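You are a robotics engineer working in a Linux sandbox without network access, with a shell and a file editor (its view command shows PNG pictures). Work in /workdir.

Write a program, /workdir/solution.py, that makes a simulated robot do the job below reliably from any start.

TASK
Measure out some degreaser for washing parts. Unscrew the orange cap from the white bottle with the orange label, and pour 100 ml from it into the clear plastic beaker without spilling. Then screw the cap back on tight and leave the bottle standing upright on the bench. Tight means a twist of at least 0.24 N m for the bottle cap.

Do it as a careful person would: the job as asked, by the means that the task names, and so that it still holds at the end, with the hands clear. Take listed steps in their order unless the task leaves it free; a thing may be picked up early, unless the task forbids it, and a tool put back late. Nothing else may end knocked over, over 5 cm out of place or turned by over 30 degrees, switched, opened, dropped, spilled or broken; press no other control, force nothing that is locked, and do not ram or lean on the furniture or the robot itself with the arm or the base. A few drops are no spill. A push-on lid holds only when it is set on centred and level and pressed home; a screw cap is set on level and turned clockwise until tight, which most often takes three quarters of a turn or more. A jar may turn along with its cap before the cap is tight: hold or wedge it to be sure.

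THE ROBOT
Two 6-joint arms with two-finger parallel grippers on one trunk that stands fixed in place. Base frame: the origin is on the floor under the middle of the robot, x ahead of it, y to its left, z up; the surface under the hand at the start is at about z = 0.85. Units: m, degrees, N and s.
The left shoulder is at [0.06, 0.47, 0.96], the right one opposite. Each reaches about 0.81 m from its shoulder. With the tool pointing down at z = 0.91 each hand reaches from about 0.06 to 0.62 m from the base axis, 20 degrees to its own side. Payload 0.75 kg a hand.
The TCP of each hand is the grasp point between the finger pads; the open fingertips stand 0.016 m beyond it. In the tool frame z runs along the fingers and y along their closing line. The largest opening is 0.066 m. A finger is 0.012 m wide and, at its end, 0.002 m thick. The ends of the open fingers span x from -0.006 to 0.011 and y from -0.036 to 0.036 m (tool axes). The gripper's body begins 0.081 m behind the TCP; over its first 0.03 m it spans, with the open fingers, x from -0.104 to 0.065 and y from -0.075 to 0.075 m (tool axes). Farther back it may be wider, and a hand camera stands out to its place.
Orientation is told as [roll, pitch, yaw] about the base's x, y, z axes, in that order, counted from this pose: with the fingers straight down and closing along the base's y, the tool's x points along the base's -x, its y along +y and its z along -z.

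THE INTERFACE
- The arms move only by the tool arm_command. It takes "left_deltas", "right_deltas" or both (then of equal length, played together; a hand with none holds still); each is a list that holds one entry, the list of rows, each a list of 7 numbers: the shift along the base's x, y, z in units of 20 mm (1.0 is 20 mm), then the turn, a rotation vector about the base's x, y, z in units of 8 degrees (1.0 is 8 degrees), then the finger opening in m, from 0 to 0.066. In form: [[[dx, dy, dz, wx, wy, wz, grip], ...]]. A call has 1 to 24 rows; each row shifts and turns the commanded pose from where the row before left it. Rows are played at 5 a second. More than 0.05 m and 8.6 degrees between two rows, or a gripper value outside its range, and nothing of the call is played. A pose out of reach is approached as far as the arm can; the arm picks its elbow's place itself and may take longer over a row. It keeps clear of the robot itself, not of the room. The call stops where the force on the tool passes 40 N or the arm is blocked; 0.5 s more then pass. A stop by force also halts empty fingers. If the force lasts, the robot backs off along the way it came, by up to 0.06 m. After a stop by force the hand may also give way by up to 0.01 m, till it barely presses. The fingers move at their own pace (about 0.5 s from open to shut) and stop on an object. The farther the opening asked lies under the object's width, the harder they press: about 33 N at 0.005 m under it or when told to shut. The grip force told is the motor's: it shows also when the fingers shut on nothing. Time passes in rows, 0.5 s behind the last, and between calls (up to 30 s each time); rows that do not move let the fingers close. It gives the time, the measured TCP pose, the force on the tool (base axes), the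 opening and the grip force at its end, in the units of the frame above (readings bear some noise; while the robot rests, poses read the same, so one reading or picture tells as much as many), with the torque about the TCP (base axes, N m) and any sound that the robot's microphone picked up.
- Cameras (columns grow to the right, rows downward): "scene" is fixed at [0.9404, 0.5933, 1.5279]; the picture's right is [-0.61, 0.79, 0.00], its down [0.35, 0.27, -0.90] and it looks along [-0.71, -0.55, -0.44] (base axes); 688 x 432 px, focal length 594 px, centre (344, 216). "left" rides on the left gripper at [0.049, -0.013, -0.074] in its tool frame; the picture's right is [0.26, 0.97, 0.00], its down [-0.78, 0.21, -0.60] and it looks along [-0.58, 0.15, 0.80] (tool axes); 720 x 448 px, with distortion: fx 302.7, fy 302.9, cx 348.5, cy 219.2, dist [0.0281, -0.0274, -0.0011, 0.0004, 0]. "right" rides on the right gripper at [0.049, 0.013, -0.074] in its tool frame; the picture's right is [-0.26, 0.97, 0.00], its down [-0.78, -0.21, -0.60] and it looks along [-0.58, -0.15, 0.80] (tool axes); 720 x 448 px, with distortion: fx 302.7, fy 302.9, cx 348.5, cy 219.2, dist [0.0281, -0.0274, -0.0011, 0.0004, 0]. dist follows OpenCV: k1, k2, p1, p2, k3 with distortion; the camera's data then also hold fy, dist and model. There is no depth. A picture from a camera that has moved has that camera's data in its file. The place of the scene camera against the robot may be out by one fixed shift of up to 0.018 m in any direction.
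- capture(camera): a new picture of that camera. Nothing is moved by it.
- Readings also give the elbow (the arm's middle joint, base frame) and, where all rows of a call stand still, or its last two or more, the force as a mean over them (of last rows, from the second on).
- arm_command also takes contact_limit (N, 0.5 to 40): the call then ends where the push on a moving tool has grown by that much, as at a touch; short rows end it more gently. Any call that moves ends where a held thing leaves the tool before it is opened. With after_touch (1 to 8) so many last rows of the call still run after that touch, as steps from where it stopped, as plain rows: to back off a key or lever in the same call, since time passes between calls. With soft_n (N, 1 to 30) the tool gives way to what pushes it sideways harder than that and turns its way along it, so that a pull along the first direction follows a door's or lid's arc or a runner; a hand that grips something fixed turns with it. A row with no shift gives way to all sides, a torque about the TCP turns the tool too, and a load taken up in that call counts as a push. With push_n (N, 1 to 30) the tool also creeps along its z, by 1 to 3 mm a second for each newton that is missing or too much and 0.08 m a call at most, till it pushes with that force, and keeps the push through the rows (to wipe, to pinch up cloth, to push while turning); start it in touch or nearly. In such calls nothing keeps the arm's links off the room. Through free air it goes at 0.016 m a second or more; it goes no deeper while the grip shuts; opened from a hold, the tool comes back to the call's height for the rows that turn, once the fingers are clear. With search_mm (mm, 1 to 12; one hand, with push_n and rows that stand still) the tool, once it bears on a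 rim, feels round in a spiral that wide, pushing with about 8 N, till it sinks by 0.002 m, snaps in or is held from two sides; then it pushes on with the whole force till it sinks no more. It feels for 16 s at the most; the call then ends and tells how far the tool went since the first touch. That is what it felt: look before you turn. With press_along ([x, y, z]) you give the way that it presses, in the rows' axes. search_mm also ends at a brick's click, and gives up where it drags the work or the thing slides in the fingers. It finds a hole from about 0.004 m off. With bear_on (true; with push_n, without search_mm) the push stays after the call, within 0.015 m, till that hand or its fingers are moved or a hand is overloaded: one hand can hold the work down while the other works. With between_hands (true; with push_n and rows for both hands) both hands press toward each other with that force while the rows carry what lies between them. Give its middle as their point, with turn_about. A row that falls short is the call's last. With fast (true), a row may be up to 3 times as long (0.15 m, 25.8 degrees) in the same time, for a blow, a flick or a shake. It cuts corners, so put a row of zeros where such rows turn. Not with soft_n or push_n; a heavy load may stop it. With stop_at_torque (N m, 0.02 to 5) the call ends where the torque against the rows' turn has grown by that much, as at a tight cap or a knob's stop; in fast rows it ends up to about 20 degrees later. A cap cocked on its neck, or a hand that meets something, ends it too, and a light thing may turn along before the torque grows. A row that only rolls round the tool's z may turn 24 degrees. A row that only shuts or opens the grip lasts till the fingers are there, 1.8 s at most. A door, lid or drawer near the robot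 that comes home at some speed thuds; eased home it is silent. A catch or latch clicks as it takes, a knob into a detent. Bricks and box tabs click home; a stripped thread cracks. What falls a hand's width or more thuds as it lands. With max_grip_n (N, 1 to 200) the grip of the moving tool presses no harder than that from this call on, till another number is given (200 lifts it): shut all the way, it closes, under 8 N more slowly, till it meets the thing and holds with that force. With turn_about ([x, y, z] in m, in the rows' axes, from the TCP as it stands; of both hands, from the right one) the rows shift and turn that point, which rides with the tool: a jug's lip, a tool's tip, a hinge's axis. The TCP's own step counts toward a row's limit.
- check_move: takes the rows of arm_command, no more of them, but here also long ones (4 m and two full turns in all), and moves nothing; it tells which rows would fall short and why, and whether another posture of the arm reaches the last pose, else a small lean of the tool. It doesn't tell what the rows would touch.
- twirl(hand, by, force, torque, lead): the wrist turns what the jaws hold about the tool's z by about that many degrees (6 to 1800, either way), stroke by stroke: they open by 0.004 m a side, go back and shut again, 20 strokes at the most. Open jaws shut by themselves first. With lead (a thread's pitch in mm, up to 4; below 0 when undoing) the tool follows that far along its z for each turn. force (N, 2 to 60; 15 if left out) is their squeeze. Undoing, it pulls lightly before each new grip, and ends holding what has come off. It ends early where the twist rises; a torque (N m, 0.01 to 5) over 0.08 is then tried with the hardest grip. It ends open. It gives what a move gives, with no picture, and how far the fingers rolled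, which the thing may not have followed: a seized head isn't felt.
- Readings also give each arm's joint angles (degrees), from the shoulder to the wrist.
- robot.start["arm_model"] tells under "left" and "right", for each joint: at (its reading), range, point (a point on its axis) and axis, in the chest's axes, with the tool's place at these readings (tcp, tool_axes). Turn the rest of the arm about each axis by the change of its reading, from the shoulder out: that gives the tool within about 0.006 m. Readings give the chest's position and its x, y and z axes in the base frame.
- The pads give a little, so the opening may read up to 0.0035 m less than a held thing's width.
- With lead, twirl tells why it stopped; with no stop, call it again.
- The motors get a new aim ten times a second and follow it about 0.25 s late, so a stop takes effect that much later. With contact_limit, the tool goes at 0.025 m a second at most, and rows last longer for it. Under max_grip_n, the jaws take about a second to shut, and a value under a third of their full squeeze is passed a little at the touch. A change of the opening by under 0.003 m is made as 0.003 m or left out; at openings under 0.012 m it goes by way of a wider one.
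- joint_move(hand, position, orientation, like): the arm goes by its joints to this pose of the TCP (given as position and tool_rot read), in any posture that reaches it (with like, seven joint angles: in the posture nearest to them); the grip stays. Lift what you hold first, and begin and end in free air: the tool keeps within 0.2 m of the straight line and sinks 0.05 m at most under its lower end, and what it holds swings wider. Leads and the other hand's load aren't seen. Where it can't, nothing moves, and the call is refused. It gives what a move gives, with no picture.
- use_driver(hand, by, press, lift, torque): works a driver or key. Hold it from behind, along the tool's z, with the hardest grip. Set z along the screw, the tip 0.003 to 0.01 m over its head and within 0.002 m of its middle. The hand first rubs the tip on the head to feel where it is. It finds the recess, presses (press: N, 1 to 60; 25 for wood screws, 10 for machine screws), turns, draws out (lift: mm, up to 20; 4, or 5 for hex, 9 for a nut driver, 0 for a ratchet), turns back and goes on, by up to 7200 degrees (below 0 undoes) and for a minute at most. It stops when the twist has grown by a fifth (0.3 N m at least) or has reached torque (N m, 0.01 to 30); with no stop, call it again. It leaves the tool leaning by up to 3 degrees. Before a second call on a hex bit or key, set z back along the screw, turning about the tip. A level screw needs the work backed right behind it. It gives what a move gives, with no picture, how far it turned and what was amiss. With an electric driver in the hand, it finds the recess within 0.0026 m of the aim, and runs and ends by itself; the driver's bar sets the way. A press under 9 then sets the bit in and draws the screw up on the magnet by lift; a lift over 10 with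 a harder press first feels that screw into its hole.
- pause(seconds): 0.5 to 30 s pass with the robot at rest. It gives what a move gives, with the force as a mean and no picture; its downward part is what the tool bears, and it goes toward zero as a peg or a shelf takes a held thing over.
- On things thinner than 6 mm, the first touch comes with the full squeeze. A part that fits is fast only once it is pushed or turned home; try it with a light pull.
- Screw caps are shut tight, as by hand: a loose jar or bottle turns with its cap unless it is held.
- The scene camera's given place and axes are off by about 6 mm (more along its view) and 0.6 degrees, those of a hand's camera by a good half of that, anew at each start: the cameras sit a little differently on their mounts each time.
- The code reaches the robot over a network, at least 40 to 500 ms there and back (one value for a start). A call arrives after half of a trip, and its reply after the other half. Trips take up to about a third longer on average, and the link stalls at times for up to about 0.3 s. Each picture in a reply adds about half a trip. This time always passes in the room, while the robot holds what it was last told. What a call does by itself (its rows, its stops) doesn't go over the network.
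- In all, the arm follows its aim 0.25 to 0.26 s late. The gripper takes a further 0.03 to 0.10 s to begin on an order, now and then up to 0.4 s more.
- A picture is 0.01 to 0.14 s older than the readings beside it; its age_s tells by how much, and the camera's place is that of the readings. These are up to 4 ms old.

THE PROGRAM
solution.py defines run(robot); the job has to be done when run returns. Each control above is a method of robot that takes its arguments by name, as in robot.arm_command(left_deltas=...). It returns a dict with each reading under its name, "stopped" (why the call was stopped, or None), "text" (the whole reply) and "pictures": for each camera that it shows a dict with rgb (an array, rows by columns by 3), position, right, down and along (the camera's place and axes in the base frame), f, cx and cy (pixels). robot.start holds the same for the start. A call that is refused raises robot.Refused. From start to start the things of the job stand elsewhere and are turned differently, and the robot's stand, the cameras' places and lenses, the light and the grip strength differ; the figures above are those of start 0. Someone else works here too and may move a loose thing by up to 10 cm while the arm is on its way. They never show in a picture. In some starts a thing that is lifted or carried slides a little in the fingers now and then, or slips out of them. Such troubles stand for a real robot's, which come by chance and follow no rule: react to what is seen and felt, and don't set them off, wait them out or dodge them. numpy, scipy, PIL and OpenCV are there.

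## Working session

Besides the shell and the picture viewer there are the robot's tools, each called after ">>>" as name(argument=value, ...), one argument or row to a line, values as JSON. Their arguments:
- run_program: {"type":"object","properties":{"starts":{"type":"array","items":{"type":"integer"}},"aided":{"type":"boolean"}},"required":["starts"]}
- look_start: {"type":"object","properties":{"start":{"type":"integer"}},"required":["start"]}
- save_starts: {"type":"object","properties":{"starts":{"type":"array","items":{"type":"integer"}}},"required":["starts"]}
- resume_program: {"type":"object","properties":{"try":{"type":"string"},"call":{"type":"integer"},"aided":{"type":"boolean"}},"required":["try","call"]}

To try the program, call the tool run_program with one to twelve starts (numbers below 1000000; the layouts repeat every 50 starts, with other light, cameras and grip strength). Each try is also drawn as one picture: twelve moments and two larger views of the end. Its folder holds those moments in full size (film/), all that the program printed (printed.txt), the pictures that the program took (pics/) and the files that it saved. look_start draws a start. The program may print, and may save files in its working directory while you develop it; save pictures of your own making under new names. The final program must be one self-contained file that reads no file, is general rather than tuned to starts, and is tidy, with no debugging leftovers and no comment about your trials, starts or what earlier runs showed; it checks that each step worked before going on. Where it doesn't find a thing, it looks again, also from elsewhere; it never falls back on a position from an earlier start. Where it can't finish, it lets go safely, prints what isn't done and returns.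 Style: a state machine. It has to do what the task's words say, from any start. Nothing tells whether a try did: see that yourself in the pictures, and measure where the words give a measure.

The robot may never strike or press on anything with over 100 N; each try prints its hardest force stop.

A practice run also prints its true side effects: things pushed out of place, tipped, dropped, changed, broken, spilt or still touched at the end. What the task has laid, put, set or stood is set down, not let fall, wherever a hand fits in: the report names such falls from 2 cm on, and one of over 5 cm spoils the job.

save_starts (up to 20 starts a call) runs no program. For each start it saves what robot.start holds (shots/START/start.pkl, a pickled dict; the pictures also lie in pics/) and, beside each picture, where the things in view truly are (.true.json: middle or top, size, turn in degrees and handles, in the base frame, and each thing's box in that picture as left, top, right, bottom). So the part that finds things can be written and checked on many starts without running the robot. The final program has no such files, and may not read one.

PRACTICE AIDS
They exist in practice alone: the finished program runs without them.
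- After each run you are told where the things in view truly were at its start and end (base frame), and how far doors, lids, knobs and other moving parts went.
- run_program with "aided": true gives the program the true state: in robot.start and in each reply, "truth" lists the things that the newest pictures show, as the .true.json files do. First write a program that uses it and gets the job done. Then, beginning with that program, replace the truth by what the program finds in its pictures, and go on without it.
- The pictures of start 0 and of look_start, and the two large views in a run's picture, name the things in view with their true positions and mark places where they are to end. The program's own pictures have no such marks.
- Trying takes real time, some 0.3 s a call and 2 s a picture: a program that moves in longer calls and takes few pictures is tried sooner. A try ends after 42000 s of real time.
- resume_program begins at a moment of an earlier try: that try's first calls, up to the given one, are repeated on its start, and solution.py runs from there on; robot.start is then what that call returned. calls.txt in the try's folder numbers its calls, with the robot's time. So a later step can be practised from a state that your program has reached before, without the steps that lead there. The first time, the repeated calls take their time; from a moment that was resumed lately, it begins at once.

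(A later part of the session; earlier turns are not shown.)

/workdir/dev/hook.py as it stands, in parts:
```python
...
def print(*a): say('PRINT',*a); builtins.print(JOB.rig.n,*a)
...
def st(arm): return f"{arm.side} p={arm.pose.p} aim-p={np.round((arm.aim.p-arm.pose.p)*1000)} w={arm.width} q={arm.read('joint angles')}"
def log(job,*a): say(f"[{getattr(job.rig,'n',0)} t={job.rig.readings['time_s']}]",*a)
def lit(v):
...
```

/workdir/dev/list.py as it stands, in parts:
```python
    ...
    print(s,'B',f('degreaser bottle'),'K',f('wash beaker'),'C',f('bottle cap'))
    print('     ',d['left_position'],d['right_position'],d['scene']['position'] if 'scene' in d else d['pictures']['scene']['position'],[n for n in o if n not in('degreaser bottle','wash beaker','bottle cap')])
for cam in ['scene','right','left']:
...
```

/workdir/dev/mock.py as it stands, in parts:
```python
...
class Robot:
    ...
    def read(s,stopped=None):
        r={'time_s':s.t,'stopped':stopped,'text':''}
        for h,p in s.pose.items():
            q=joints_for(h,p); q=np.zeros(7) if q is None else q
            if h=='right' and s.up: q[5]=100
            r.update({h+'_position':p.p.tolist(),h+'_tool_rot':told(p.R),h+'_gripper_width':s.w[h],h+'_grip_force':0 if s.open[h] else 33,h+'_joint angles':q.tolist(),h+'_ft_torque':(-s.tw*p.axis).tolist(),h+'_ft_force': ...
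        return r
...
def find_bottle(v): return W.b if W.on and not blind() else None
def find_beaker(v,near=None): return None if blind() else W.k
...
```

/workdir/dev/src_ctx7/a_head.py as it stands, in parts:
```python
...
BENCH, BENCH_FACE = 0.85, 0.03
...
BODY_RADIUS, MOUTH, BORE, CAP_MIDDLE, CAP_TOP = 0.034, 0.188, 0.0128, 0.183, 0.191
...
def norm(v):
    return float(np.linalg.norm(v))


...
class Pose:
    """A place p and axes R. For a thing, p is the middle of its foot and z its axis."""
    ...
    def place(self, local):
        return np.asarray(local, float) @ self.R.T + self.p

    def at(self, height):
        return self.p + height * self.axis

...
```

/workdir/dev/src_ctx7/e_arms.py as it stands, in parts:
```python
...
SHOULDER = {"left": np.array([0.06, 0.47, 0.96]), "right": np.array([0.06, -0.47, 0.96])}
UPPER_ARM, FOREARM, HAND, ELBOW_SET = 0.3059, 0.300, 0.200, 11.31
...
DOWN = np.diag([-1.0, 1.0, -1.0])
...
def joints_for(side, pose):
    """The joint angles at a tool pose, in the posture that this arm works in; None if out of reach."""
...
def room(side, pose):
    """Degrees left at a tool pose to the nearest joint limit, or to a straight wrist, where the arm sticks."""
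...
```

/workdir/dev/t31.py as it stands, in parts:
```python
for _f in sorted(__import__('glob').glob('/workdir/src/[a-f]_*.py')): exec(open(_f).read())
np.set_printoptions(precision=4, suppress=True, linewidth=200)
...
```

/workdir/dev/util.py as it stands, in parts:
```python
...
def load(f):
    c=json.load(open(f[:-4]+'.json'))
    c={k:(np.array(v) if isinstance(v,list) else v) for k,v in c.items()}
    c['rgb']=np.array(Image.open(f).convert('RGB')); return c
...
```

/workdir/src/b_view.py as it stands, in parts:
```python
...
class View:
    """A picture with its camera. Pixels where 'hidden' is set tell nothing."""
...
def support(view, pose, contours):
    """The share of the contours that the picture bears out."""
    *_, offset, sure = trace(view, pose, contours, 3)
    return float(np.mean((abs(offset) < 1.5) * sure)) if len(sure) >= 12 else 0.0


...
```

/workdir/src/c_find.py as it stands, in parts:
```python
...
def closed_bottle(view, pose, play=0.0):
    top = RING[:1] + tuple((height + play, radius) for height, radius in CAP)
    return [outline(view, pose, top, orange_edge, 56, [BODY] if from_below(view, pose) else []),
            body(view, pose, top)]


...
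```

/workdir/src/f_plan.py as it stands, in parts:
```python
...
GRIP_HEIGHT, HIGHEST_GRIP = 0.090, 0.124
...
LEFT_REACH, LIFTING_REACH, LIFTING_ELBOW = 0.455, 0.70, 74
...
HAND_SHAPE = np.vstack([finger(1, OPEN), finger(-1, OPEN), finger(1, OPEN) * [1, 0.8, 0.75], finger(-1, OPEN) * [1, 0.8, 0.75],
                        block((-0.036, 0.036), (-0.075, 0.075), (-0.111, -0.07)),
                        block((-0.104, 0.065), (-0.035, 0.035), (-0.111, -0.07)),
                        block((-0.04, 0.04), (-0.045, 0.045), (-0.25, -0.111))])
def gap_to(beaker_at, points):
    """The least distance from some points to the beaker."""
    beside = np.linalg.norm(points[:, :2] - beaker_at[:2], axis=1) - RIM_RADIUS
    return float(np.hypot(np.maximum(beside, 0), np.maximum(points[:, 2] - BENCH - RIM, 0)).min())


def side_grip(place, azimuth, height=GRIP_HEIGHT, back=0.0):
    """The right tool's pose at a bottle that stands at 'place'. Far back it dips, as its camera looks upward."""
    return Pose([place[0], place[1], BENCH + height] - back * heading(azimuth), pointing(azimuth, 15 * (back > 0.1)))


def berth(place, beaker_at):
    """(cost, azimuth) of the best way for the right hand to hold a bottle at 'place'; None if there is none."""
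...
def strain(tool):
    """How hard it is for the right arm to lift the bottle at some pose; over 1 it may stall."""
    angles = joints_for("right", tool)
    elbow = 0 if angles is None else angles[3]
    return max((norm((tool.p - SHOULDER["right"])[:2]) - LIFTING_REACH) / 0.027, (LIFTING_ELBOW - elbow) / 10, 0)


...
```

```bash
cd /workdir; cat src/c_find.py; ls runs/049_start55/pics | head -40; cat dev/t34.py | head -30
```

```text
# ---------------------------------------------------------------- finding the things

def body(view, pose, top):
    points, normal, cue = outline(view, pose, BODY, any_edge, 140, [top])
    keep = points[:, 2] < BODY[-1][0] - 0.002
    return points[keep], normal[keep], cue


def from_below(view, pose):
    return (view.eye - pose.at(BODY[-1][0])) @ pose.axis < 0


def closed_bottle(view, pose, play=0.0):
    top = RING[:1] + tuple((height + play, radius) for height, radius in CAP)
    return [outline(view, pose, top, orange_edge, 56, [BODY] if from_below(view, pose) else []),
            body(view, pose, top)]


def open_bottle(view, pose):
    if from_below(view, pose):
        return [outline(view, pose, RING, orange_edge, 48, [BODY]), body(view, pose, RING + NECK[1:])]
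    return [outline(view, pose, RING, orange_edge, 48, [NECK]), body(view, pose, RING + NECK[1:]),
            hoop(view, pose, MOUTH, BORE, dark_inside, 32)]


def held_bottle(view, pose):
    """The sides, shoulder and ring of the open bottle, as the hand that holds it sees them from below."""
    points, normal, cue = outline(view, pose, BODY, any_edge, 200)
    top = points[:, 2] > BODY[2][0] - 0.002
    return [(points[~top], normal[~top], cue), (points[top], normal[top], white_inside), outline(view, pose, RING, orange_edge, 64, [BODY])]


def loose_cap(view, pose):
    return [outline(view, pose, CAP, orange_edge, 72)]


def beaker(view, pose):
    return [hoop(view, pose, RIM, RIM_RADIUS, white_line, 72), outline(view, pose, BEAKER, dim_inside, 128, [BEAKER_TOP])]


def orange_spots(view):
    """Places of what could be the cap, judged by colour and size."""
    spots = []
    for level in (0.085, 0.13, 0.18):
        mask = cv2.morphologyEx((view.orange > level).astype(np.uint8), cv2.MORPH_OPEN, np.ones((3, 3)))
        for edge in cv2.findContours(mask, cv2.RETR_EXTERNAL, cv2.CHAIN_APPROX_NONE)[0]:
            if cv2.contourArea(edge) > 60:
                rays = view.rays(edge[:, 0].astype(float))
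                middle = unit(rays.max(0) + rays.min(0))
                spot = view.eye + middle * 0.0195 / np.linalg.norm(np.cross(rays, middle), axis=1).max()
                if all(norm(spot - other) > 0.06 * norm(spot - view.eye) for other in spots):
                    spots.append(spot)
    return spots


def whiteness(view, pose):
    """The share of the bottle's shoulder, on the camera's side, that looks white."""
    points = pose.place(np.vstack([circle(0.140, 0.028, 24), circle(0.148, 0.024, 24)]))
    outward = points - pose.at(0.144)
    uv = view.project(points[outward @ (view.eye - pose.at(0.144)) > 0])
    colours = sample(view.smooth, uv[view.shows(uv)]) if view.shows(uv).sum() > 5 else np.zeros((1, 3))
    return float(np.mean((colours.min(1) > 0.62 * colours.max(1)) & (colours.max(1) > 60)))


def find_bottle(view):
    """The pose of the capped bottle standing in view, or None."""
    best, found = 0.0, None
    for spot in orange_spots(view):
        distance, rise = norm(spot - view.eye), BENCH + CAP_MIDDLE - spot[2]
        if abs(rise) > 0.03 + 0.15 * distance:
            continue
        if not view.on_hand:
            spot = spot + (spot - view.eye) * rise / (spot - view.eye)[2]
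        if not in_work_area(spot):
            continue
        prior, rise = Pose([spot[0], spot[1], BENCH]), view.doubt * (distance + 0.25)
        pose = fit(view, Pose(spot - CAP_MIDDLE * UP), lambda p: closed_bottle(view, p)[:1], CAP_MIDDLE,
                   (7, 4, 2), 0.3, rise, prior=prior)
        if support(view, pose, closed_bottle(view, pose)[:1]) < 0.3:
            continue
        if view.on_hand:
            pose = best_of(view, closed_bottle(view, pose)[1:], leaned(pose, CAP_MIDDLE, 12, 1.5))[0]
        pose = fit(view, pose, lambda p: closed_bottle(view, p), CAP_MIDDLE,
                   (6, 4, 3, 2) if view.on_hand else (4, 3, 2), 0.3, rise, 8 if view.on_hand else 0.5, prior)
        contours = closed_bottle(view, pose)
        cap, white = (support(view, pose, [c]) for c in contours)
        merit = cap + white + whiteness(view, pose)
        if len(contours[0][0]) >= 28 and cap > 0.65 and white > 0.4 and merit > max(best, 2.15):
            best, found = merit, pose
    return found


def in_work_area(point):
    return 0.18 < point[0] < 0.72 and -0.45 < point[1] < 0.40


def find_beaker(view, near=None):
    """The pose of the beaker, by its white rim; None if it isn't in view."""
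    ridges = np.clip((blur(view.pale, 0.8) - blur(view.pale, 2.5)) / 0.15, -0.5, 1) * (1 - view.hidden)
    ridges = blur(ridges, 0.8)
    spans = ((0.2, 0.7), (-0.42, 0.25)) if near is None else [(c - 0.13, c + 0.13) for c in near[:2]]
    heights = np.arange(-0.03, 0.031, 0.01) if view.on_hand else [0.0]
    grid = np.stack(np.meshgrid(*(np.arange(a, b, 0.003) for a, b in spans), BENCH + np.array(heights)), -1).reshape(-1, 3)
    grid = grid[view.shows(view.project(grid + RIM * UP), 0)]
    if not len(grid):
        return None
    score = 0
    for point in circle(RIM, RIM_RADIUS, 28):
        score = score + sample(ridges, view.project(grid + point))
    best, found = 0.0, None
    for _ in range(5):
        pose = prior = Pose(grid[score.argmax()])
        score[np.linalg.norm(grid - pose.p, axis=1) < 0.02] = -np.inf
        rise = view.doubt * norm(pose.p - view.eye)
        pose = fit(view, pose, lambda p: beaker(view, p)[:1], RIM, (5, 3, 2), 0.05, rise, 4 if view.on_hand else 0.5, prior)
        rim = beaker(view, pose)[:1]
        inner, outer = ([hoop(view, pose, RIM, RIM_RADIUS * k, white_line, 72)] for k in (0.8, 1.2))
        merit = support(view, pose, rim) - 0.5 * (support(view, pose, inner) + support(view, pose, outer))
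        if len(rim[0][0]) >= 30 and merit > best:
            best, found = merit, pose
    return found if best > (0.6 if view.on_hand else 0.4) else None


def refind(view, guess, contours_of, pivot, slide=0.012, lean=6.0):
    """The pose of a thing that is known to lie about at 'guess', and the support of each contour."""
    pose = best_of(view, contours_of(view, guess), slid(view, guess, pivot, slide))[0]
    pose = fit(view, pose, lambda p: contours_of(view, p), pivot, (6, 4), slide, slide, lean, guess)
    pose = best_of(view, contours_of(view, pose), leaned(pose, pivot, lean, 1.0))[0]
    pose = fit(view, pose, lambda p: contours_of(view, p), pivot, (4, 3, 2, 2), slide, slide, lean, guess)
    return pose, [support(view, pose, [contour]) for contour in contours_of(view, pose)]


def track_bottle(view, guess):
    """The capped bottle, looked for first where it is thought to be and then all over the picture."""
    if view.shows(view.project(guess.at(CAP_MIDDLE))):
        pose, (cap, white) = refind(view, guess, closed_bottle, CAP_MIDDLE, 0.015)
        if cap > 0.8 and white > 0.6:
            return pose
    return find_bottle(view)


def track_cap(view, guess):
    """The bottle as its cap would close it: a loose cap stands higher on the neck, and the pose is raised with it."""
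    fits = []
    for play in (0.0, 0.002, 0.004):
        pose, (cap, white) = refind(view, guess, partial(closed_bottle, play=play), CAP_MIDDLE, 0.015)
        fits.append((cap * (white > 0.6), play, pose.shifted(play * pose.axis)))
        if fits[-1][0] > 0.93:
            break
    sure, _, pose = max(fits)
    return pose if sure > 0.75 else find_bottle(view) or (pose if sure > 0.55 else None)


def track_open_bottle(view, guess, slide=0.012):
    """The open bottle, looked for first where it is thought to be, then farther off and leaning every way."""
    best, found = 0.0, None
    for start, reach in [(guess, slide)] + [(pose, slide + 0.028) for pose in leaned(guess, MOUTH, 8, 8)]:
        pose, (ring, white, *_) = refind(view, start, open_bottle, MOUTH, reach, 5)
        if ring > 0.8 and white > 0.65:
            return pose
        if ring > 0.5 and white > 0.4 and ring + white > best:
            best, found = ring + white, pose
    return found


def grip_at(height, depth=0.0, lean=0.0):
    """The bottle in the right tool's frame: held at some height over its foot, and so far out and leaning away."""
    axes = turn([0, lean - 90, 0])
    return Pose(depth * UP - height * axes[:, 2], axes)


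def find_hold(view):
    """The open bottle in the right tool's frame, by that hand's camera; None if the picture doesn't tell."""
    best, found = 2.0, None
    for height in np.arange(0.078, 0.135, 0.005):
        trials = [view.tool @ grip_at(height + step, depth, lean) for step in (-0.001, 0.001)
                  for depth in np.arange(-0.02, 0.009, 0.002) for lean in range(-18, 7, 2)]
        pose = best_of(view, held_bottle(view, view.tool @ grip_at(height, 0, -4)), trials)[0]
        pose = fit(view, pose, partial(held_bottle, view), height, (8, 5, 3, 2), 0.003, 0.004, 2)
        merit = sum(support(view, pose, [contour]) for contour in held_bottle(view, pose))
        if merit > best:
            best, found = merit, view.tool.inverse @ pose
    return found


def track_beaker(view, guess):
    """The beaker, looked for first where it is thought to be and then round about."""
    for search in (lambda: guess, lambda: find_beaker(view, guess.p), lambda: find_beaker(view)):
        start = search()
        if start:
            pose, (rim, wall) = refind(view, start, beaker, RIM, 0.008)
            if rim > 0.6 and wall > 0.4:
                return pose
    return None


def grounded(view, pose, pivot, height):
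    """The pose, slid along the line of sight till its foot is at some height."""
    sight = pose.at(pivot) - view.eye
    return pose.shifted(sight * (height - pose.p[2]) / sight[2])


def edge_gap(view, foot):
    """How far a bottle stands from the bench's front edge, where the warm cork ends; None if that isn't in view."""
    gaps, sides = np.arange(0.0, 0.40, 0.002), np.arange(-0.3, 0.3, 0.004)[:, None]
    warmth = np.log((view.smooth[..., 0] + 30) / (view.smooth[..., 2] + 30))
    best, found = 0.15, None
    for skew in np.arange(-0.12, 0.121, 0.02):
        flat = np.stack(np.broadcast_arrays(skew * sides - gaps, sides, 0.0), -1)
        uv = view.project(Pose(foot.p, swing(UP, foot.axis)).place(flat))
        values, shown = sample(warmth, uv), view.shows(uv)
        counted = shown[:, :-6] & shown[:, 6:]
        step = ((values[:, :-6] - values[:, 6:]) * counted).sum(0) / np.maximum(counted.sum(0), 60)
        step = gaussian_filter1d(step, 1.5)
        if step.max() > best:
            best, found = step.max(), float(gaps[step.argmax() + 3])
    behind, _, above = (view.eye - foot.p) * [-1, 1, 1]
    return found and found - BENCH_FACE * max(behind - found, 0) / above


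def finger_edges(view, tool):
    """The edges of the open fingers' ends, as the hand's own camera sees them."""
    contours = []
    for side in (1, -1):
        outer, inner = np.array([[0.0055, side * 0.0352, 0.0224], [-0.0055, side * 0.0352, 0.0224]])
        lines = (outer + np.outer(np.linspace(0.002, 0.030, 24), [0.221, side * 0.374, -1]),
                 outer + np.outer(np.linspace(0.15, 0.85, 8), inner - outer),
                 inner + np.outer(np.linspace(0.003, 0.035, 24), [-0.196, 0, -1]))
        middle = view.project(tool.place([0, side * 0.042, -0.01]))
        for points in lines:
            uv = view.project(tool.place(points))
            contours.append((points, normals(uv, np.gradient(uv, axis=0), middle)))
    return [(*map(np.vstack, zip(*contours)), dark_inside)]


def camera_error(view, tool):
    """How far a hand's camera sits from its given place (tool axes), and how well the picture bears that out."""
    steps = np.arange(-0.010, 0.0101, 0.001)
    trials = [tool.shifted(tool.R @ [x, y, z]) for x in steps for y in steps for z in (-0.005, 0, 0.005)]
    seen = best_of(view, finger_edges(view, tool), trials)[0]
    seen = fit(view, seen, lambda p: finger_edges(view, p), 0, (8, 5, 3, 2), 0.005, 0.005, prior=tool)
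    return -tool.inverse.place(seen.p), support(view, seen, finger_edges(view, seen))
000_left.json
000_left.png
000_right.json
000_right.png
000_scene.json
000_scene.png
002_scene.json
002_scene.png
009_right.json
009_right.png
010_scene.json
010_scene.png
015_right.json
015_right.png
016_scene.json
016_scene.png
020_right.json
020_right.png
025_right.json
025_right.png
030_right.json
030_right.png
039_right.json
039_right.png
047_scene.json
047_scene.png
077_scene.json
077_scene.png
106_scene.json
106_scene.png
141_scene.json
141_scene.png
143_left.json
143_left.png
147_left.json
147_left.png
151_left.json
151_left.png
156_left.json
156_left.png
exec(open('dev/vis.py').read())
import time,re
from multiprocessing import Pool
def pic_after(run,n,cam='left'):
    calls=[l.split() for l in open(f'{run}/calls.txt')]; caps=[int(c[0]) for c in calls if c[-1]=='capture']
    pics=[p for p in sorted(glob.glob(f'{run}/pics/*.png')) if '/000_' not in p]
    assert len(caps)==len(pics),(run,len(caps),len(pics))
    return next(p for c,p in zip(caps,pics) if c>n and p.endswith(cam+'.png'))
def one(f):
    st=eval(open(f).read())
    if st['tag']!='offer': return
    run=f.rsplit('/',1)[0]; j=st['job']
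    try: p=pic_after(run,st['n'])
    except Exception as e: return f'{f} {e}'
    v=vw(p,.032); c=load(p); v=View({**c,'position':c['position']+v.tool.R@st['left']['camera_error']},v.tool,.032)
    v.hide((v.tool@j['cap']).place(surface(CAP)),2)
    g=Pose(j['bottle'].p+j['to_left']); t=time.time(); s=track_open_bottle(v,g,.03); t=time.time()-t
    if s is None: return f'{f} NONE'
    return f"{f} t={t:.1f} sup={np.round([support(v,s,[c]) for c in open_bottle(v,s)],2)} off={np.round((s.at(MOUTH)-g.at(MOUTH))*1000)} lean={angle(s.axis,UP):.1f}"
if __name__=='__main__':
    with Pool(4) as P:
        for r in P.map(one,sorted(glob.glob('runs/04[34]_*/state_*.txt'))):
            if r: print(r)
```

```bash
cd /workdir; cat > dev/lr.py <<'E'
import re,glob,sys,numpy as np
for f in sorted(glob.glob('runs/04[4-9]*/log.txt')+glob.glob('runs/05*/log.txt')):
    held=False; out=[]
    for l in open(f):
        if 'note_standing' in l: held=True
        m=re.search(r'look_round \[(.*?)\] to_room=\[(.*?)\] bench=(\S+) edge=(\S+)',l)
        if m:
            b=np.array(m[1].split(),float); t=np.array(m[2].split(),float)
            k=re.search(r'ker=\[(.*?)\]',l); k=np.array(k[1].split(','),float) if k else b
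            out.append(f"{'H' if held else 'f'}({t[0]*1e3:.0f},{t[1]*1e3:.0f}|{float(m[3])*1e3:.0f}|{float(m[4])*1e3:.0f}|{(b[0]-k[0])*1e3:.0f},{(b[1]-k[1])*1e3:.0f})")
    o=[x for i,x in enumerate(out) if i==0 or x!=out[i-1]]
    print(f[5:-8],' '.join(o[:7]))
E
python dev/lr.py
```

```text
044_start0 f(35,-7|866|269|-26,9) f(29,-15|866|283|-20,17) H(33,-17|864|281|-26,16) H(43,-10|867|274|-34,13)
044_start1 f(37,-28|848|211|-30,23) f(26,-36|848|226|-19,31) H(20,-37|848|238|-13,32) H(32,-41|854|232|-23,31)
044_start14 f(0,0|850|268|-4,2) f(0,0|850|266|-4,2) H(0,0|850|279|-4,9) H(0,0|850|279|4,8)
044_start23 f(-32,28|860|257|16,-28) f(-29,21|860|250|13,-21) H(-28,23|859|251|12,-23) H(-33,18|859|248|16,-18) H(-33,18|859|248|17,-18) H(-33,18|859|248|16,-18)
044_start24 f(10,-0|851|291|-8,-2) f(8,-5|851|282|-6,3) H(5,1|849|293|-4,-3) H(6,-7|853|281|-3,5)
044_start25 f(26,-10|858|318|-23,12) f(31,58|857|320|-29,-57) f(25,-12|858|319|-23,13) f(21,-11|857|330|-19,13) H(22,-14|858|332|-19,16) H(20,-17|859|336|-17,19)
044_start26 f(15,6|851|330|-13,2) f(12,3|851|335|-10,5) H(16,-0|850|339|-14,8) H(12,-3|851|340|-11,10)
044_start27 f(38,-8|862|264|-25,12) f(30,-15|862|269|-17,20) H(27,-15|861|277|-15,19) H(29,-16|861|275|-16,20) H(29,-16|861|275|-17,20) H(29,-16|861|275|-16,20) H(29,-16|861|275|-16,19)
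044_start28 f(16,-7|849|321|-19,10) f(16,-6|849|330|-18,9) H(31,-12|850|334|-32,16) H(34,-10|860|334|-30,26) H(34,-10|860|334|-31,26) H(34,-10|860|334|-30,26)
044_start29 f(-15,19|860|354|8,-12) f(-11,20|860|357|4,-13) H(-5,20|859|355|-3,-13) H(1,1|869|348|0,-3)
044_start6 f(18,0|859|228|-18,12) f(10,1|859|237|-10,11) H(7,-1|857|241|-9,13) H(13,-1|862|247|-11,13) H(13,-1|862|247|-11,14) H(13,-1|862|247|-11,13)
044_start8 f(20,-18|857|219|-22,15) f(17,-24|857|220|-18,22) H(12,-22|856|225|-14,18) H(19,-17|860|221|-18,16)
049_start0 f(35,-8|866|269|-26,10) f(29,-15|866|282|-21,16) H(32,-18|864|282|-24,17) H(42,-11|866|274|-33,13)
049_start2 f(15,-0|864|277|-17,6) f(14,-3|865|281|-14,9) H(10,-2|861|283|-13,6) H(14,-4|864|284|-15,10)
049_start27 f(36,-10|863|266|-23,14) f(29,-16|862|270|-17,20) H(27,-14|860|276|-15,19) H(29,-16|862|275|-16,20)
049_start28 f(16,-6|849|321|-19,9) f(16,-6|849|332|-18,9) H(28,-11|850|336|-30,15) H(31,-10|851|334|-32,15) H(31,-10|851|334|-32,16)
049_start54 f(-4,1|857|234|-8,-9) f(-8,-7|857|233|-4,-1) H(-8,-6|857|241|-4,-1) H(-9,-9|857|240|-3,2)
049_start55 f(13,7|854|293|6,-3) f(10,0|854|284|9,4) H(2,5|851|286|14,-1) H(-20,5|831|333|26,0) H(3,6|854|294|15,-1) H(3,6|854|287|8,-7) H(3,6|854|287|16,-3)
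049_start57 f(13,-7|867|323|-15,9) f(12,-7|866|329|-14,9) H(16,-7|866|333|-18,10) H(23,-14|871|330|-23,13)
049_start58 f(28,-13|859|220|-20,15) f(21,-22|858|222|-12,23) H(16,-16|856|229|-8,18) H(18,-9|850|219|-12,14)
049_start6 f(18,0|859|228|-18,12) f(10,1|859|237|-11,11) H(5,-3|857|243|-7,15) H(13,-2|862|248|-11,14)
049_start63 f(26,-12|856|316|-15,4) f(18,-17|856|331|-8,9) H(20,-19|857|331|-22,23) H(31,-25|863|323|-29,26)
049_start65 f(-7,17|868|300|10,-24) f(-14,11|867|297|18,-18) H(-14,13|866|302|17,-19) H(-21,6|865|304|24,-13)
049_start72 f(-0,32|866|395|6,-14) f(-7,31|866|403|12,-13) H(-5,27|864|403|10,-9) H(-10,22|865|406|15,-5) H(-10,22|865|406|16,-5)
```

```bash
cd /workdir; cat dev/vis.py; python - <<'E'
exec(open('dev/vis.py').read())
import cv2
for n in ('047','077','106'):
    p=f'runs/049_start55/pics/{n}_scene.png'
    v=View(load(p)); b=find_bottle(v); k=find_beaker(v)
    print(n,b and (b.p,b.at(CAP_MIDDLE),[support(v,b,[c]) for c in closed_bottle(v,b)]),k and k.p)
im=cv2.imread('runs/049_start55/pics/077_scene.png'); im2=cv2.imread('runs/049_start55/pics/106_scene.png')
cv2.imwrite('/tmp/a.png',np.vstack([im,im2]))
E
```

```text
for _f in sorted(__import__('glob').glob('/workdir/src/[a-d]_*.py')): exec(open(_f).read())
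exec(open('/workdir/dev/util.py').read())
np.set_printoptions(precision=4, suppress=True, linewidth=200)
def draw(view,pose,contours,box=None,size=500,pad=12):
    uv=np.vstack([view.project(pose.place(c[0])) for c in contours if len(c[0])])
    if box is None:
        lo,hi=uv.min(0)-pad,uv.max(0)+pad; c=(lo+hi)/2; r=(hi-lo).max()/2
    else: c,r=np.array(box[:2]),box[2]
    k=size/(2*r); A=np.array([[k,0,-k*(c[0]-r)],[0,k,-k*(c[1]-r)]])
    im=cv2.warpAffine(view.rgb.astype(np.uint8),A,(size,size),flags=cv2.INTER_CUBIC)
    for p in uv: cv2.circle(im,tuple(int(round(x*16)) for x in A@[*p,1]),20,(0,255,0),-1,cv2.LINE_AA,4)
    return im
R0=np.diag([-1.,1,-1])
MOUNT={h:Pose([.0486,s*.0133,-.074],np.array([[-s*.256,.9667,0],[-.7762,-s*.2055,-.596],[-.5763,-s*.1526,.803]]).T) for h,s in (('left',-1),('right',1))}
def vw(f,w=.066):
    c=load(f); h=f[:-4].split('_')[-1]
    if h=='scene': return View(c)
    return View(c,Pose(c['position'],np.array([c['right'],c['down'],c['along']]).T)@MOUNT[h].inverse,w)
047 (array([0.4014, 0.1715, 0.8612]), array([0.4013, 0.1719, 1.0442]), [0.9059694313577243, 0.6872983711461226]) [0.372  0.0197 0.8402]
077 (array([0.3333, 0.1377, 0.8215]), array([0.3356, 0.1377, 1.0045]), [0.680761710873672, 0.6148967429995537]) [0.3722 0.0195 0.8401]
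106 (array([0.4124, 0.1574, 0.8666]), array([0.4101, 0.1579, 1.0496]), [0.8883573753493172, 0.6679325354595979]) [0.3723 0.021  0.8416]
```

View /tmp/a.png

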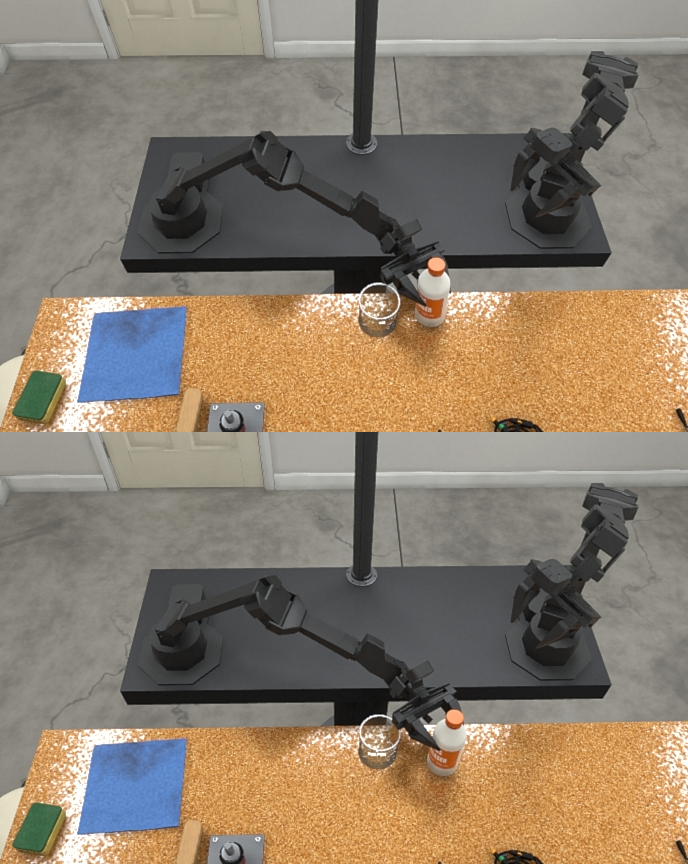

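```bash
cd /workdir; cat > dev/lr2.py <<'E'
import re,glob,sys,numpy as np
A=lambda s:np.array(s.replace(',',' ').split(),float)
rows=[]
for f in sorted(glob.glob('runs/04[4-9]*/log.txt')+glob.glob('runs/05*/log.txt')):
    off=None; first=None; out=[]; fresh=False; free=None
    for l in open(f):
        if 'note_standing' in l and 'tle=' in l:
            off=(A(re.search(r'right p=\[(.*?)\]',l)[1])-A(re.search(r'tle=\[(.*?)\]',l)[1]))[:2]; fresh=True
        m=re.search(r'look_round \[(.*?)\] to_room=\[(.*?)\] bench=(\S+) edge=(\S+)',l)
        if m and off is None: free=A(m[1])[:2]-A(re.search(r'ker=\[(.*?)\]',l)[1])[:2]
        if m and fresh:
            fresh=False
            e=A(m[1])[:2]-A(re.search(r'ker=\[(.*?)\]',l)[1])[:2]
            if first is None: first=e; rows.append((0,*(e-off),*(free-off),0,0))
            elif len(out)<2: rows.append((1,*(e-off),*(first-off),*((e+first)/2-off)))
            out.append(f'{np.round((e-off)*1e3)}/{np.round((first-off)*1e3)}')
    print(f[5:-8],' '.join(out[:4]))
r=np.array(rows)
for k in (0,1):
    x=r[r[:,0]==k][:,1:]*1e3; print(k,'mean',x.mean(0).round(1),'sd',x.std(0).round(1),'max',abs(x).max(0).round(1))
E
python dev/lr2.py
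```

```text
044_start0 [-8. -3.]/[-8. -3.] [-7. -2.]/[1. 1.]
044_start1 [-3.  7.]/[-3.  7.] [-9. 13.]/[ 1. 14.] [-9. 14.]/[ 1. 14.] [-10.  14.]/[ 0. 15.]
044_start14 [-0.  3.]/[-0.  3.] [9. 1.]/[0. 2.] [8. 1.]/[0. 2.]
044_start23 [ 2. -6.]/[ 2. -6.] [ 5. -4.]/[-0. -9.] [ 4. -6.]/[ -1. -11.]
044_start24 [ 1. -5.]/[ 1. -5.] [3. 2.]/[ 2. -6.] [3. 1.]/[ 2. -7.]
044_start25 [-7.  4.]/[-7.  4.] [-3.  9.]/[-5.  6.] [-3.  9.]/[-5.  6.]
044_start26 [-6.  3.]/[-6.  3.] [-3.  5.]/[-6.  3.] [-6.  1.]/[-10.  -2.]
044_start27 [1. 0.]/[1. 0.] [1. 2.]/[2. 1.] [-3. -4.]/[-2. -5.] [-3. -5.]/[-2. -6.]
044_start28 [-14.   7.]/[-14.   7.] [-10.  17.]/[-12.   7.] [-17.   7.]/[-19.  -3.]
044_start29 [-7.  2.]/[-7.  2.] [-5. 12.]/[-8.  2.]
044_start6 [-9.  6.]/[-9.  6.] [-10.  10.]/[-8. 10.] [-9.  9.]/[-8.  9.] [-11.   9.]/[-8.  9.]
044_start8 [-2. -4.]/[-2. -4.] [2. 0.]/[6. 3.]
049_start0 [-5. -2.]/[-5. -2.] [-7. -2.]/[2. 2.] [-7. -2.]/[2. 2.]
049_start2 [-4. -4.]/[-4. -4.] [-3.  2.]/[-1. -2.] [-1.  3.]/[ 1. -1.]
049_start27 [1. 1.]/[1. 1.] [2. 3.]/[3. 1.] [-2. -3.]/[-1. -4.]
049_start28 [-12.   6.]/[-12.   6.] [-10.   7.]/[-8.  7.] [-11.   8.]/[-8.  7.]
049_start54 [-0.  0.]/[-0.  0.] [-0.  1.]/[-1. -2.] [-1.  1.]/[-1. -2.]
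049_start55 [ 7. -3.]/[ 7. -3.] [13. -4.]/[ 2. -5.] [11. -2.]/[10. -1.] [ 4. -6.]/[11. -0.]
049_start57 [-4.  2.]/[-4.  2.] [-5.  5.]/[-0.  2.] [-5.  6.]/[0. 2.]
049_start58 [ 4. -4.]/[ 4. -4.] [ 7. -3.]/[11.  2.] [ 4. -7.]/[ 8. -2.]
049_start6 [-7.  7.]/[-7.  7.] [-9. 10.]/[-6. 11.] [-8. 12.]/[-5. 13.]
049_start63 [-8.  6.]/[-8.  6.] [-9. 11.]/[-3.  8.] [-9. 11.]/[-2.  8.]
049_start65 [ 3. -4.]/[ 3. -4.] [7. 0.]/[ 1. -7.] [8. 1.]/[ 1. -6.]
049_start72 [-1.  2.]/[-1.  2.] [3. 5.]/[-3.  1.] [3. 5.]/[-3.  0.]
0 mean [-3.2  0.9 -1.6 -0.1  0.   0. ] sd [5.2 4.2 4.2 3.  0.  0. ] max [14.3  7.4 10.8  8.6  0.   0. ]
1 mean [-1.7  4.2 -1.2  2.2 -1.5  3.2] sd [6.6 5.8 4.8 5.5 5.1 5.3] max [13.4 17.1 11.6 14.1 10.6 13.7]
```

```bash
cd /workdir; cat > dev/gap.py <<'E'
import glob,re
for _f in sorted(glob.glob('/workdir/src/[a-f]_*.py')): exec(open(_f).read())
np.set_printoptions(precision=4, suppress=True, linewidth=200)
A=lambda s:np.array(s.replace(',',' ').split(),float)
for run in sorted(glob.glob('runs/04[4-9]_*')+glob.glob('runs/05*')):
    if not glob.glob(run+'/log.txt'): continue
    out=[]
    for l in open(run+'/log.txt'):
        if 'note_standing' in l and 'ker=' in l:
            n=int(l[1:].split()[0])
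            try: st=eval(open(f'{run}/state_{n}.txt').read())
            except: continue
            r=st['readings']; j=st['job']
            tool=Pose(r['right_position'],Rotation.from_euler('xyz',r['right_tool_rot'],degrees=True).as_matrix()@DOWN)
            b=A(re.search(r'tle=\[(.*?)\]',l)[1]); k=A(re.search(r'ker=\[(.*?)\]',l)[1])
            kk=k+(tool.p-b)*[1,1,0]
            out.append(f"{n}:{gap_to(j['beaker_at'],tool.place(HAND_SHAPE))*1e3:.0f}/{gap_to(kk,tool.place(HAND_SHAPE))*1e3:.0f}")
    print(run[5:],' '.join(out))
E
python dev/gap.py
```

```text
044_start0 44:46/47 56:198/198
044_start1 41:50/58 60:83/96 125:80/96 250:80/96
044_start14 42:107/103 64:147/148 230:153/149
044_start23 26:95/90 38:148/141 177:147/140
044_start24 36:38/39 55:38/33 219:32/30
044_start25 53:97/102 72:142/149 254:140/148
044_start26 39:150/151 51:214/221 247:216/221
044_start27 32:36/37 53:55/54 176:56/56 288:59/59
044_start28 44:120/120 63:139/151 242:133/149
044_start29 40:44/46 58:49/56
044_start6 32:60/69 45:125/138 141:124/137 214:119/132
044_start8 33:38/36 46:140/137
049_start0 32:47/47 45:194/195 204:193/195
049_start2 28:39/44 41:77/77 223:76/78 225:76/79
049_start27 32:35/37 53:57/55 195:54/54
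049_start28 40:120/119 59:139/148 64:139/150 254:139/152
049_start54 26:48/49 39:44/45 44:44/43 182:42/43
049_start55 39:3/4 63:2/0 82:2/0 87:3/0 112:7/0 117:6/0 279:11/1
049_start57 33:47/47 51:118/119 205:116/123
049_start58 30:35/37 43:143/136 197:143/136
049_start6 26:59/67 39:124/136 219:123/137 224:122/137
049_start63 40:49/39 59:112/119 213:105/119
049_start65 33:77/73 45:180/175 216:180/174
049_start72 29:118/115 43:192/195 218:194/195
```

```bash
cd /workdir; cat > dev/gap2.py <<'E'
import glob,re,json
for _f in sorted(glob.glob('/workdir/src/[a-f]_*.py')): exec(open(_f).read())
np.set_printoptions(precision=3, suppress=True, linewidth=200)
st=eval(open('runs/049_start55/state_39.txt').read()); j=st['job']
k=np.array([.373,.018,.94]); edge=.286
for x in (.34,.35,.36,.38,.40,.42):
    row=[]
    for y in np.arange(.10,.27,.02):
        p=np.array([x,y,BENCH]); w=berth(p,k)
        if not w: row.append('        -         '); continue
        g=side_grip(p,w[1]); stretch=norm((p-SHOULDER['left'])[:2])-LEFT_REACH
        row.append(f"{w[1]:3.0f} g{gap_to(k,g.place(HAND_SHAPE))*1e3:3.0f} s{strain(g):3.1f} l{stretch*1e3:3.0f}")
    print(x,' | '.join(row))
p=np.array([.35,.15,BENCH])
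for az in range(10,80,5):
    poses=[side_grip(p,az,*at) for at in ((GRIP_HEIGHT, 0), (0.175, 0), (0.175, 0.08))]
    print(az,round(gap_to(k,poses[0].place(HAND_SHAPE)),3),[round(room('right',q)) for q in poses],poses[2].at(-HAND)[0].round(3),joints_for('right',poses[0]).round(),strain(poses[0]).round(1) if strain(poses[0]) else 0)
E
python dev/gap2.py
```

```text
0.34         -          |         -          |  33 g  6 s0.0 l-22 |  34 g 17 s0.5 l-37 |  35 g 32 s1.3 l-52 |  43 g 38 s1.3 l-66 |  52 g 38 s1.7 l-80 |  60 g 49 s2.3 l-93 |  61 g 59 s3.2 l-105
0.35         -          |         -          |         -          |  29 g 16 s1.1 l-31 |  34 g 28 s1.4 l-45 |  39 g 40 s1.9 l-59 |  47 g 40 s2.0 l-72 |  60 g 45 s2.5 l-85 |         -         
0.36         -          |         -          |         -          |  25 g 16 s1.8 l-24 |  33 g 25 s1.6 l-38 |  34 g 42 s2.6 l-51 |  47 g 36 s2.2 l-64 |  59 g 38 s2.6 l-77 |         -         
0.38         -          |         -          |         -          |  23 g  8 s2.2 l -9 |  28 g 23 s2.6 l-23 |  32 g 33 s3.1 l-36 |  53 g 26 s2.2 l-49 |  54 g 39 s3.2 l-61 |         -         
0.4         -          |         -          |         -          |         -          |  26 g 16 s3.2 l -8 |  51 g  7 s1.9 l-21 |  48 g 28 s2.9 l-33 |         -          |         -         
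0.42         -          |         -          |         -          |         -          |         -          |  42 g 12 s2.7 l -5 |  50 g  6 s3.2 l-17 |         -          |         -         
10 0.041 [1, 8, 16] 0.074 [ 81.  69.   0.  35.  85. -72. -75.] 3.9
15 0.033 [7, 14, 22] 0.08 [ 80.  63.   0.  47.  81. -67. -68.] 2.7
20 0.024 [11, 19, 27] 0.087 [ 80.  59.   0.  56.  76. -62. -62.] 1.8
25 0.016 [14, 23, 31] 0.096 [ 79.  56.   0.  62.  71. -58. -57.] 1.2
30 0.008 [17, 26, 35] 0.108 [ 77.  53.   0.  68.  65. -54. -51.] 0.6
35 0.002 [19, 28, 38] 0.121 [ 76.  51.   0.  73.  58. -51. -45.] 0.1
40 0.0 [21, 30, 41] 0.136 [ 74.  49.   0.  76.  50. -48. -39.] 0
45 0.0 [23, 32, 41] 0.152 [ 73.  47.   0.  80.  41. -45. -32.] 0
50 0.0 [24, 28, 38] 0.17 [ 71.  46.   0.  82.  32. -43. -25.] 0
55 0.0 [25, 25, 35] 0.189 [ 69.  45.   0.  84.  22. -41. -17.] 0
60 0.0 [25, 24, 33] 0.21 [ 67.  45.   0.  85.  11. -40.  -8.] 0
65 0.0 [25, 23, 33] 0.232 [ 65.  45.   0.  85.  -0. -40.   0.] 0
70 0.0 [25, 24, 34] 0.254 [ 63.  45.   0.  85. -11. -40.   9.] 0
75 0.0 [25, 25, 35] 0.278 [ 61.  45.   0.  84. -22. -41.  17.] 0
```

```bash
cd /workdir; grep -n "sight_cap\|take_cap\|sight_mouth" runs/049_start2/log.txt | head -14 | cut -c1-250; cat dev/capz.py; for r in runs/049_* runs/044_*; do echo $r $(grep -m12 "sight_cap\|take_cap" $r/log.txt | sed -e 's/.*sight_cap in tool \[\([^]]*\)\].*aim-p=\[\([^]]*\)\].*/\1 \2/' -e 's/.*take_cap.*/END/' | awk '$1=="END"{exit}{printf "(%.1f,%.1f,%.1f|%d) ",$1,$2,$3,$6}'); done
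```

```text
24:[45 t=72.8] sight_cap in tool [-12.2885  -7.5555  71.7902] [-0.1752 -0.0254] cam=0.59 sup=[0.98 0.97] left p=[0.3772 0.1624 1.1105] aim-p=[-0. -1.  6.] w=0.066 q=[44.0, 12.9, 0.0, 63.7, 0.3, 96.2, -0.1]
26:[49 t=79.6] sight_cap in tool [-0.9329 -2.8912 37.8787] [ 0.0028 -0.0009] cam=0.59 sup=[1.   0.86] left p=[0.3881 0.1388 1.0794] aim-p=[-0.  0.  7.] w=0.066 q=[45.9, 26.6, 0.0, 48.5, -1.5, 108.0, -164.6]
27:[55 t=87.2] sight_cap in tool [ 0.6958  0.9018 24.4934] [ 0.0081 -0.    ] cam=0.59 sup=[1.   0.86] left p=[0.389  0.1432 1.0663] aim-p=[-3.  2. 19.] w=0.066 q=[45.4, 24.8, 0.0, 54.0, -1.3, 104.1, -164.6]
28:[63 t=97.1] sight_cap in tool [1.3147 0.6149 5.5199] [0.0061 0.0007] cam=0.59 sup=[0.98 0.88] left p=[0.3884 0.1436 1.0473] aim-p=[ 0.  0. 13.] w=0.066 q=[45.4, 23.9, 0.0, 59.1, -1.2, 100.0, -164.4]
29:[71 t=106.3] sight_cap in tool [-0.513  -0.5362 -1.6562] [-0.0062 -0.0047] cam=0.59 sup=[0.96 0.88] left p=[0.3898 0.1421 1.0404] aim-p=[-3.  2. 13.] w=0.066 q=[45.3, 24.7, 0.0, 59.1, -1.2, 99.8, -164.4]
30:[79 t=116.0] sight_cap in tool [-1.3422 -0.3688  5.305 ] [0.0109 0.0016] cam=0.59 sup=[0.98 0.86] left p=[0.3905 0.1419 1.0471] aim-p=[-3.  2. 18.] w=0.066 q=[45.3, 24.2, 0.0, 58.7, -1.1, 99.8, -164.4]
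31:[87 t=125.4] sight_cap in tool [0.0917 2.2858 5.8702] [0.0074 0.0015] cam=0.59 sup=[0.97 0.86] left p=[0.3908 0.1446 1.0479] aim-p=[-1. -1.  7.] w=0.066 q=[45.0, 24.1, 0.0, 58.7, -1.1, 100.2, -164.8]
32:[88 t=129.2] take_cap left p=[0.3902 0.1438 1.0482] aim-p=[-0.  0.  7.] w=0.0323 q=[45.1, 24.1, 0.0, 58.6, -1.1, 100.2, -164.7] gf=33.1 tle=[0.388, 0.141, 0.944]/1/0 cap=[0.389, 0.14, 1.034]/1/0 ker=[0.473, -0.075, 0.895]/0/-170
33:[94 t=140.2] sight_mouth cap [-0.7709  0.2209  7.1456] [0.0074 0.0015] mouth in cap [ -0.603   -0.5649 161.6992] [-0.0098  0.0159] tle=[0.388, 0.141, 0.944]/1/0 cap=[0.389, 0.139, 1.062]/1/-33 ker=[0.473, -0.075, 0.895]/0/-170
import re,glob,sys
for f in sorted(glob.glob(sys.argv[1] if len(sys.argv)>1 else 'runs/0[34]*/log.txt')):
    out=[];g=[]
    for l in open(f):
        if l.startswith('== ') and l.split()[-1] in('unscrew','offer','retake','seat','tighten','put_back'):
            if g: out.append(f'pour({g[0]}..{g[-1]})'); g=[]
            out.append(l.split()[-1][:3].upper())
        m=re.search(r'sight_cap in tool \[([^\]]+)\]',l)
        if m: out.append('%.0f'%float(m[1].split()[2]))
        m=re.search(r'sight_mouth cap \[([^\]]+)\]',l)
        if m: out.append('<%.1f>'%float(m[1].split()[2]))
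        m=re.search(r'gauge .* cap=\[([^\]]+)\]',l)
        if m: g.append(float(m[1].split()[2]))
    if 'UNS' in out: print(f[5:-8],' '.join(out[out.index('UNS')+1:]))
runs/049_start0 (-0.9,-16.5,69.8|5) (-0.5,-0.8,38.5|5) (0.9,1.1,22.0|23) (1.5,0.6,2.4|4) (-1.2,-0.0,1.8|6) (0.4,-1.1,3.0|19) (0.0,-0.6,2.6|16)
runs/049_start2 (-12.3,-7.6,71.8|6) (-0.9,-2.9,37.9|7) (0.7,0.9,24.5|19) (1.3,0.6,5.5|13) (-0.5,-0.5,-1.7|13) (-1.3,-0.4,5.3|18) (0.1,2.3,5.9|7)
runs/049_start27 (-3.7,-14.7,68.8|6) (0.5,-2.9,40.9|6) (0.2,-1.2,22.1|18) (0.8,-0.4,2.1|16)
runs/049_start28 (9.0,-6.9,69.7|6) (-1.2,-0.7,39.3|6) (0.1,-0.0,22.9|18) (0.4,1.1,4.8|5) (-0.7,-0.4,1.4|10)
runs/049_start54 (-7.5,17.4,71.1|6) (1.2,-0.7,37.5|5) (0.1,0.0,18.1|2) (0.3,0.1,2.2|21)
runs/049_start55 (-14.6,-4.8,72.0|5) (0.7,-3.4,38.8|5) (-0.4,0.9,21.7|2) (-0.1,0.2,6.0|17) (0.3,-0.1,0.5|6) (-0.4,-0.1,1.6|11)
runs/049_start57 (-8.6,-12.3,67.3|6) (-2.6,-2.8,41.2|7) (-1.1,1.2,20.9|22) (1.1,0.3,4.7|13) (0.5,0.3,2.4|4)
runs/049_start58 (-22.2,-4.4,73.7|6) (-2.8,0.1,37.9|6) (-0.1,0.1,23.6|20) (0.4,0.3,4.0|15) (-0.2,0.3,1.8|4)
runs/049_start6 (-0.8,-24.5,65.0|5) (-2.7,-2.5,39.4|6) (-1.1,-0.4,23.3|22) (-0.0,-1.4,7.2|8) (-2.1,-0.3,-1.4|15) (-0.3,0.3,4.5|15) (-0.2,-0.4,-0.4|8)
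runs/049_start63 (-1.3,-14.3,67.6|6) (-3.6,-0.4,40.8|7) (-0.9,-1.1,22.3|19) (-0.2,-1.0,1.7|19)
runs/049_start65 (-17.7,4.3,72.8|5) (-1.9,-1.5,40.6|5) (0.2,0.1,21.2|22) (-0.3,-1.6,7.4|3) (-1.1,0.8,0.8|9) (0.9,-0.3,0.5|18) (-0.4,-0.5,1.7|18)
runs/049_start72 (-12.6,-19.1,69.8|6) (-1.2,-3.5,41.0|6) (0.6,-0.4,23.3|26) (0.6,-1.2,0.3|2) (-0.4,0.3,0.9|7)
runs/044_start0 (-0.5,-17.9,70.2|5) (1.1,-0.6,38.0|5) (0.5,-0.6,20.6|7) (0.5,0.6,4.5|17) (-0.3,0.3,2.4|3)
runs/044_start1 (14.3,-2.8,68.0|5) (-2.1,-1.7,40.1|5) (1.1,1.2,21.4|17) (0.1,-0.3,2.2|16)
runs/044_start14 (-20.9,-3.0,73.2|5) (-0.6,0.1,38.1|6) (-0.6,1.3,21.5|23) (-0.3,1.2,5.0|9) (-0.1,-0.4,1.4|6)
runs/044_start23 (-33.0,10.4,75.6|5) (-0.8,0.9,39.6|5) (-1.1,0.1,23.0|24) (0.2,0.7,4.0|11) (0.4,-0.2,2.1|4)
runs/044_start24 (-17.2,-1.5,70.4|6) (-1.2,-2.6,39.3|7) (1.3,-0.3,21.8|19) (-0.1,0.2,2.4|18) (0.3,0.3,1.4|18) (0.9,-0.9,-2.6|6) (-1.6,-0.7,1.8|6)
runs/044_start25 (0.5,-8.0,69.3|5) (-0.8,-1.3,40.7|6) (0.5,0.2,23.7|21) (-0.6,-0.0,6.1|6) (-0.4,0.2,-0.9|8) (-1.3,-0.4,2.1|17)
runs/044_start26 (-4.9,-10.7,70.0|6) (-2.5,-1.4,40.0|6) (-0.8,-0.8,21.2|19) (0.0,-0.5,4.8|7) (1.2,1.1,-2.8|17) (-0.5,0.2,2.3|19)
runs/044_start27 (-4.0,-15.0,69.0|6) (-1.3,-3.1,40.0|6) (-0.5,-0.6,22.1|17) (-1.3,0.0,6.6|3) (0.6,0.1,0.9|2)
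runs/044_start28 (9.9,-16.3,68.5|6) (-1.4,-1.0,37.9|6) (1.1,-0.1,23.5|20) (-0.2,0.7,1.8|6)
runs/044_start29 (5.5,-1.2,69.5|6) (-2.6,-1.1,39.2|6) (-1.1,-0.4,23.3|21) (0.0,-0.5,0.2|6) (-0.1,-0.4,1.6|10)
runs/044_start6 (0.4,-27.2,58.0|5) (-0.7,-2.4,44.5|7) (-0.5,-2.6,22.9|8) (2.2,-1.1,4.3|14) (0.6,-0.3,1.0|6)
runs/044_start8 (-13.7,1.8,73.7|5) (-0.9,0.1,38.4|6) (-0.2,-0.3,21.8|22) (0.9,0.1,2.9|11)
```

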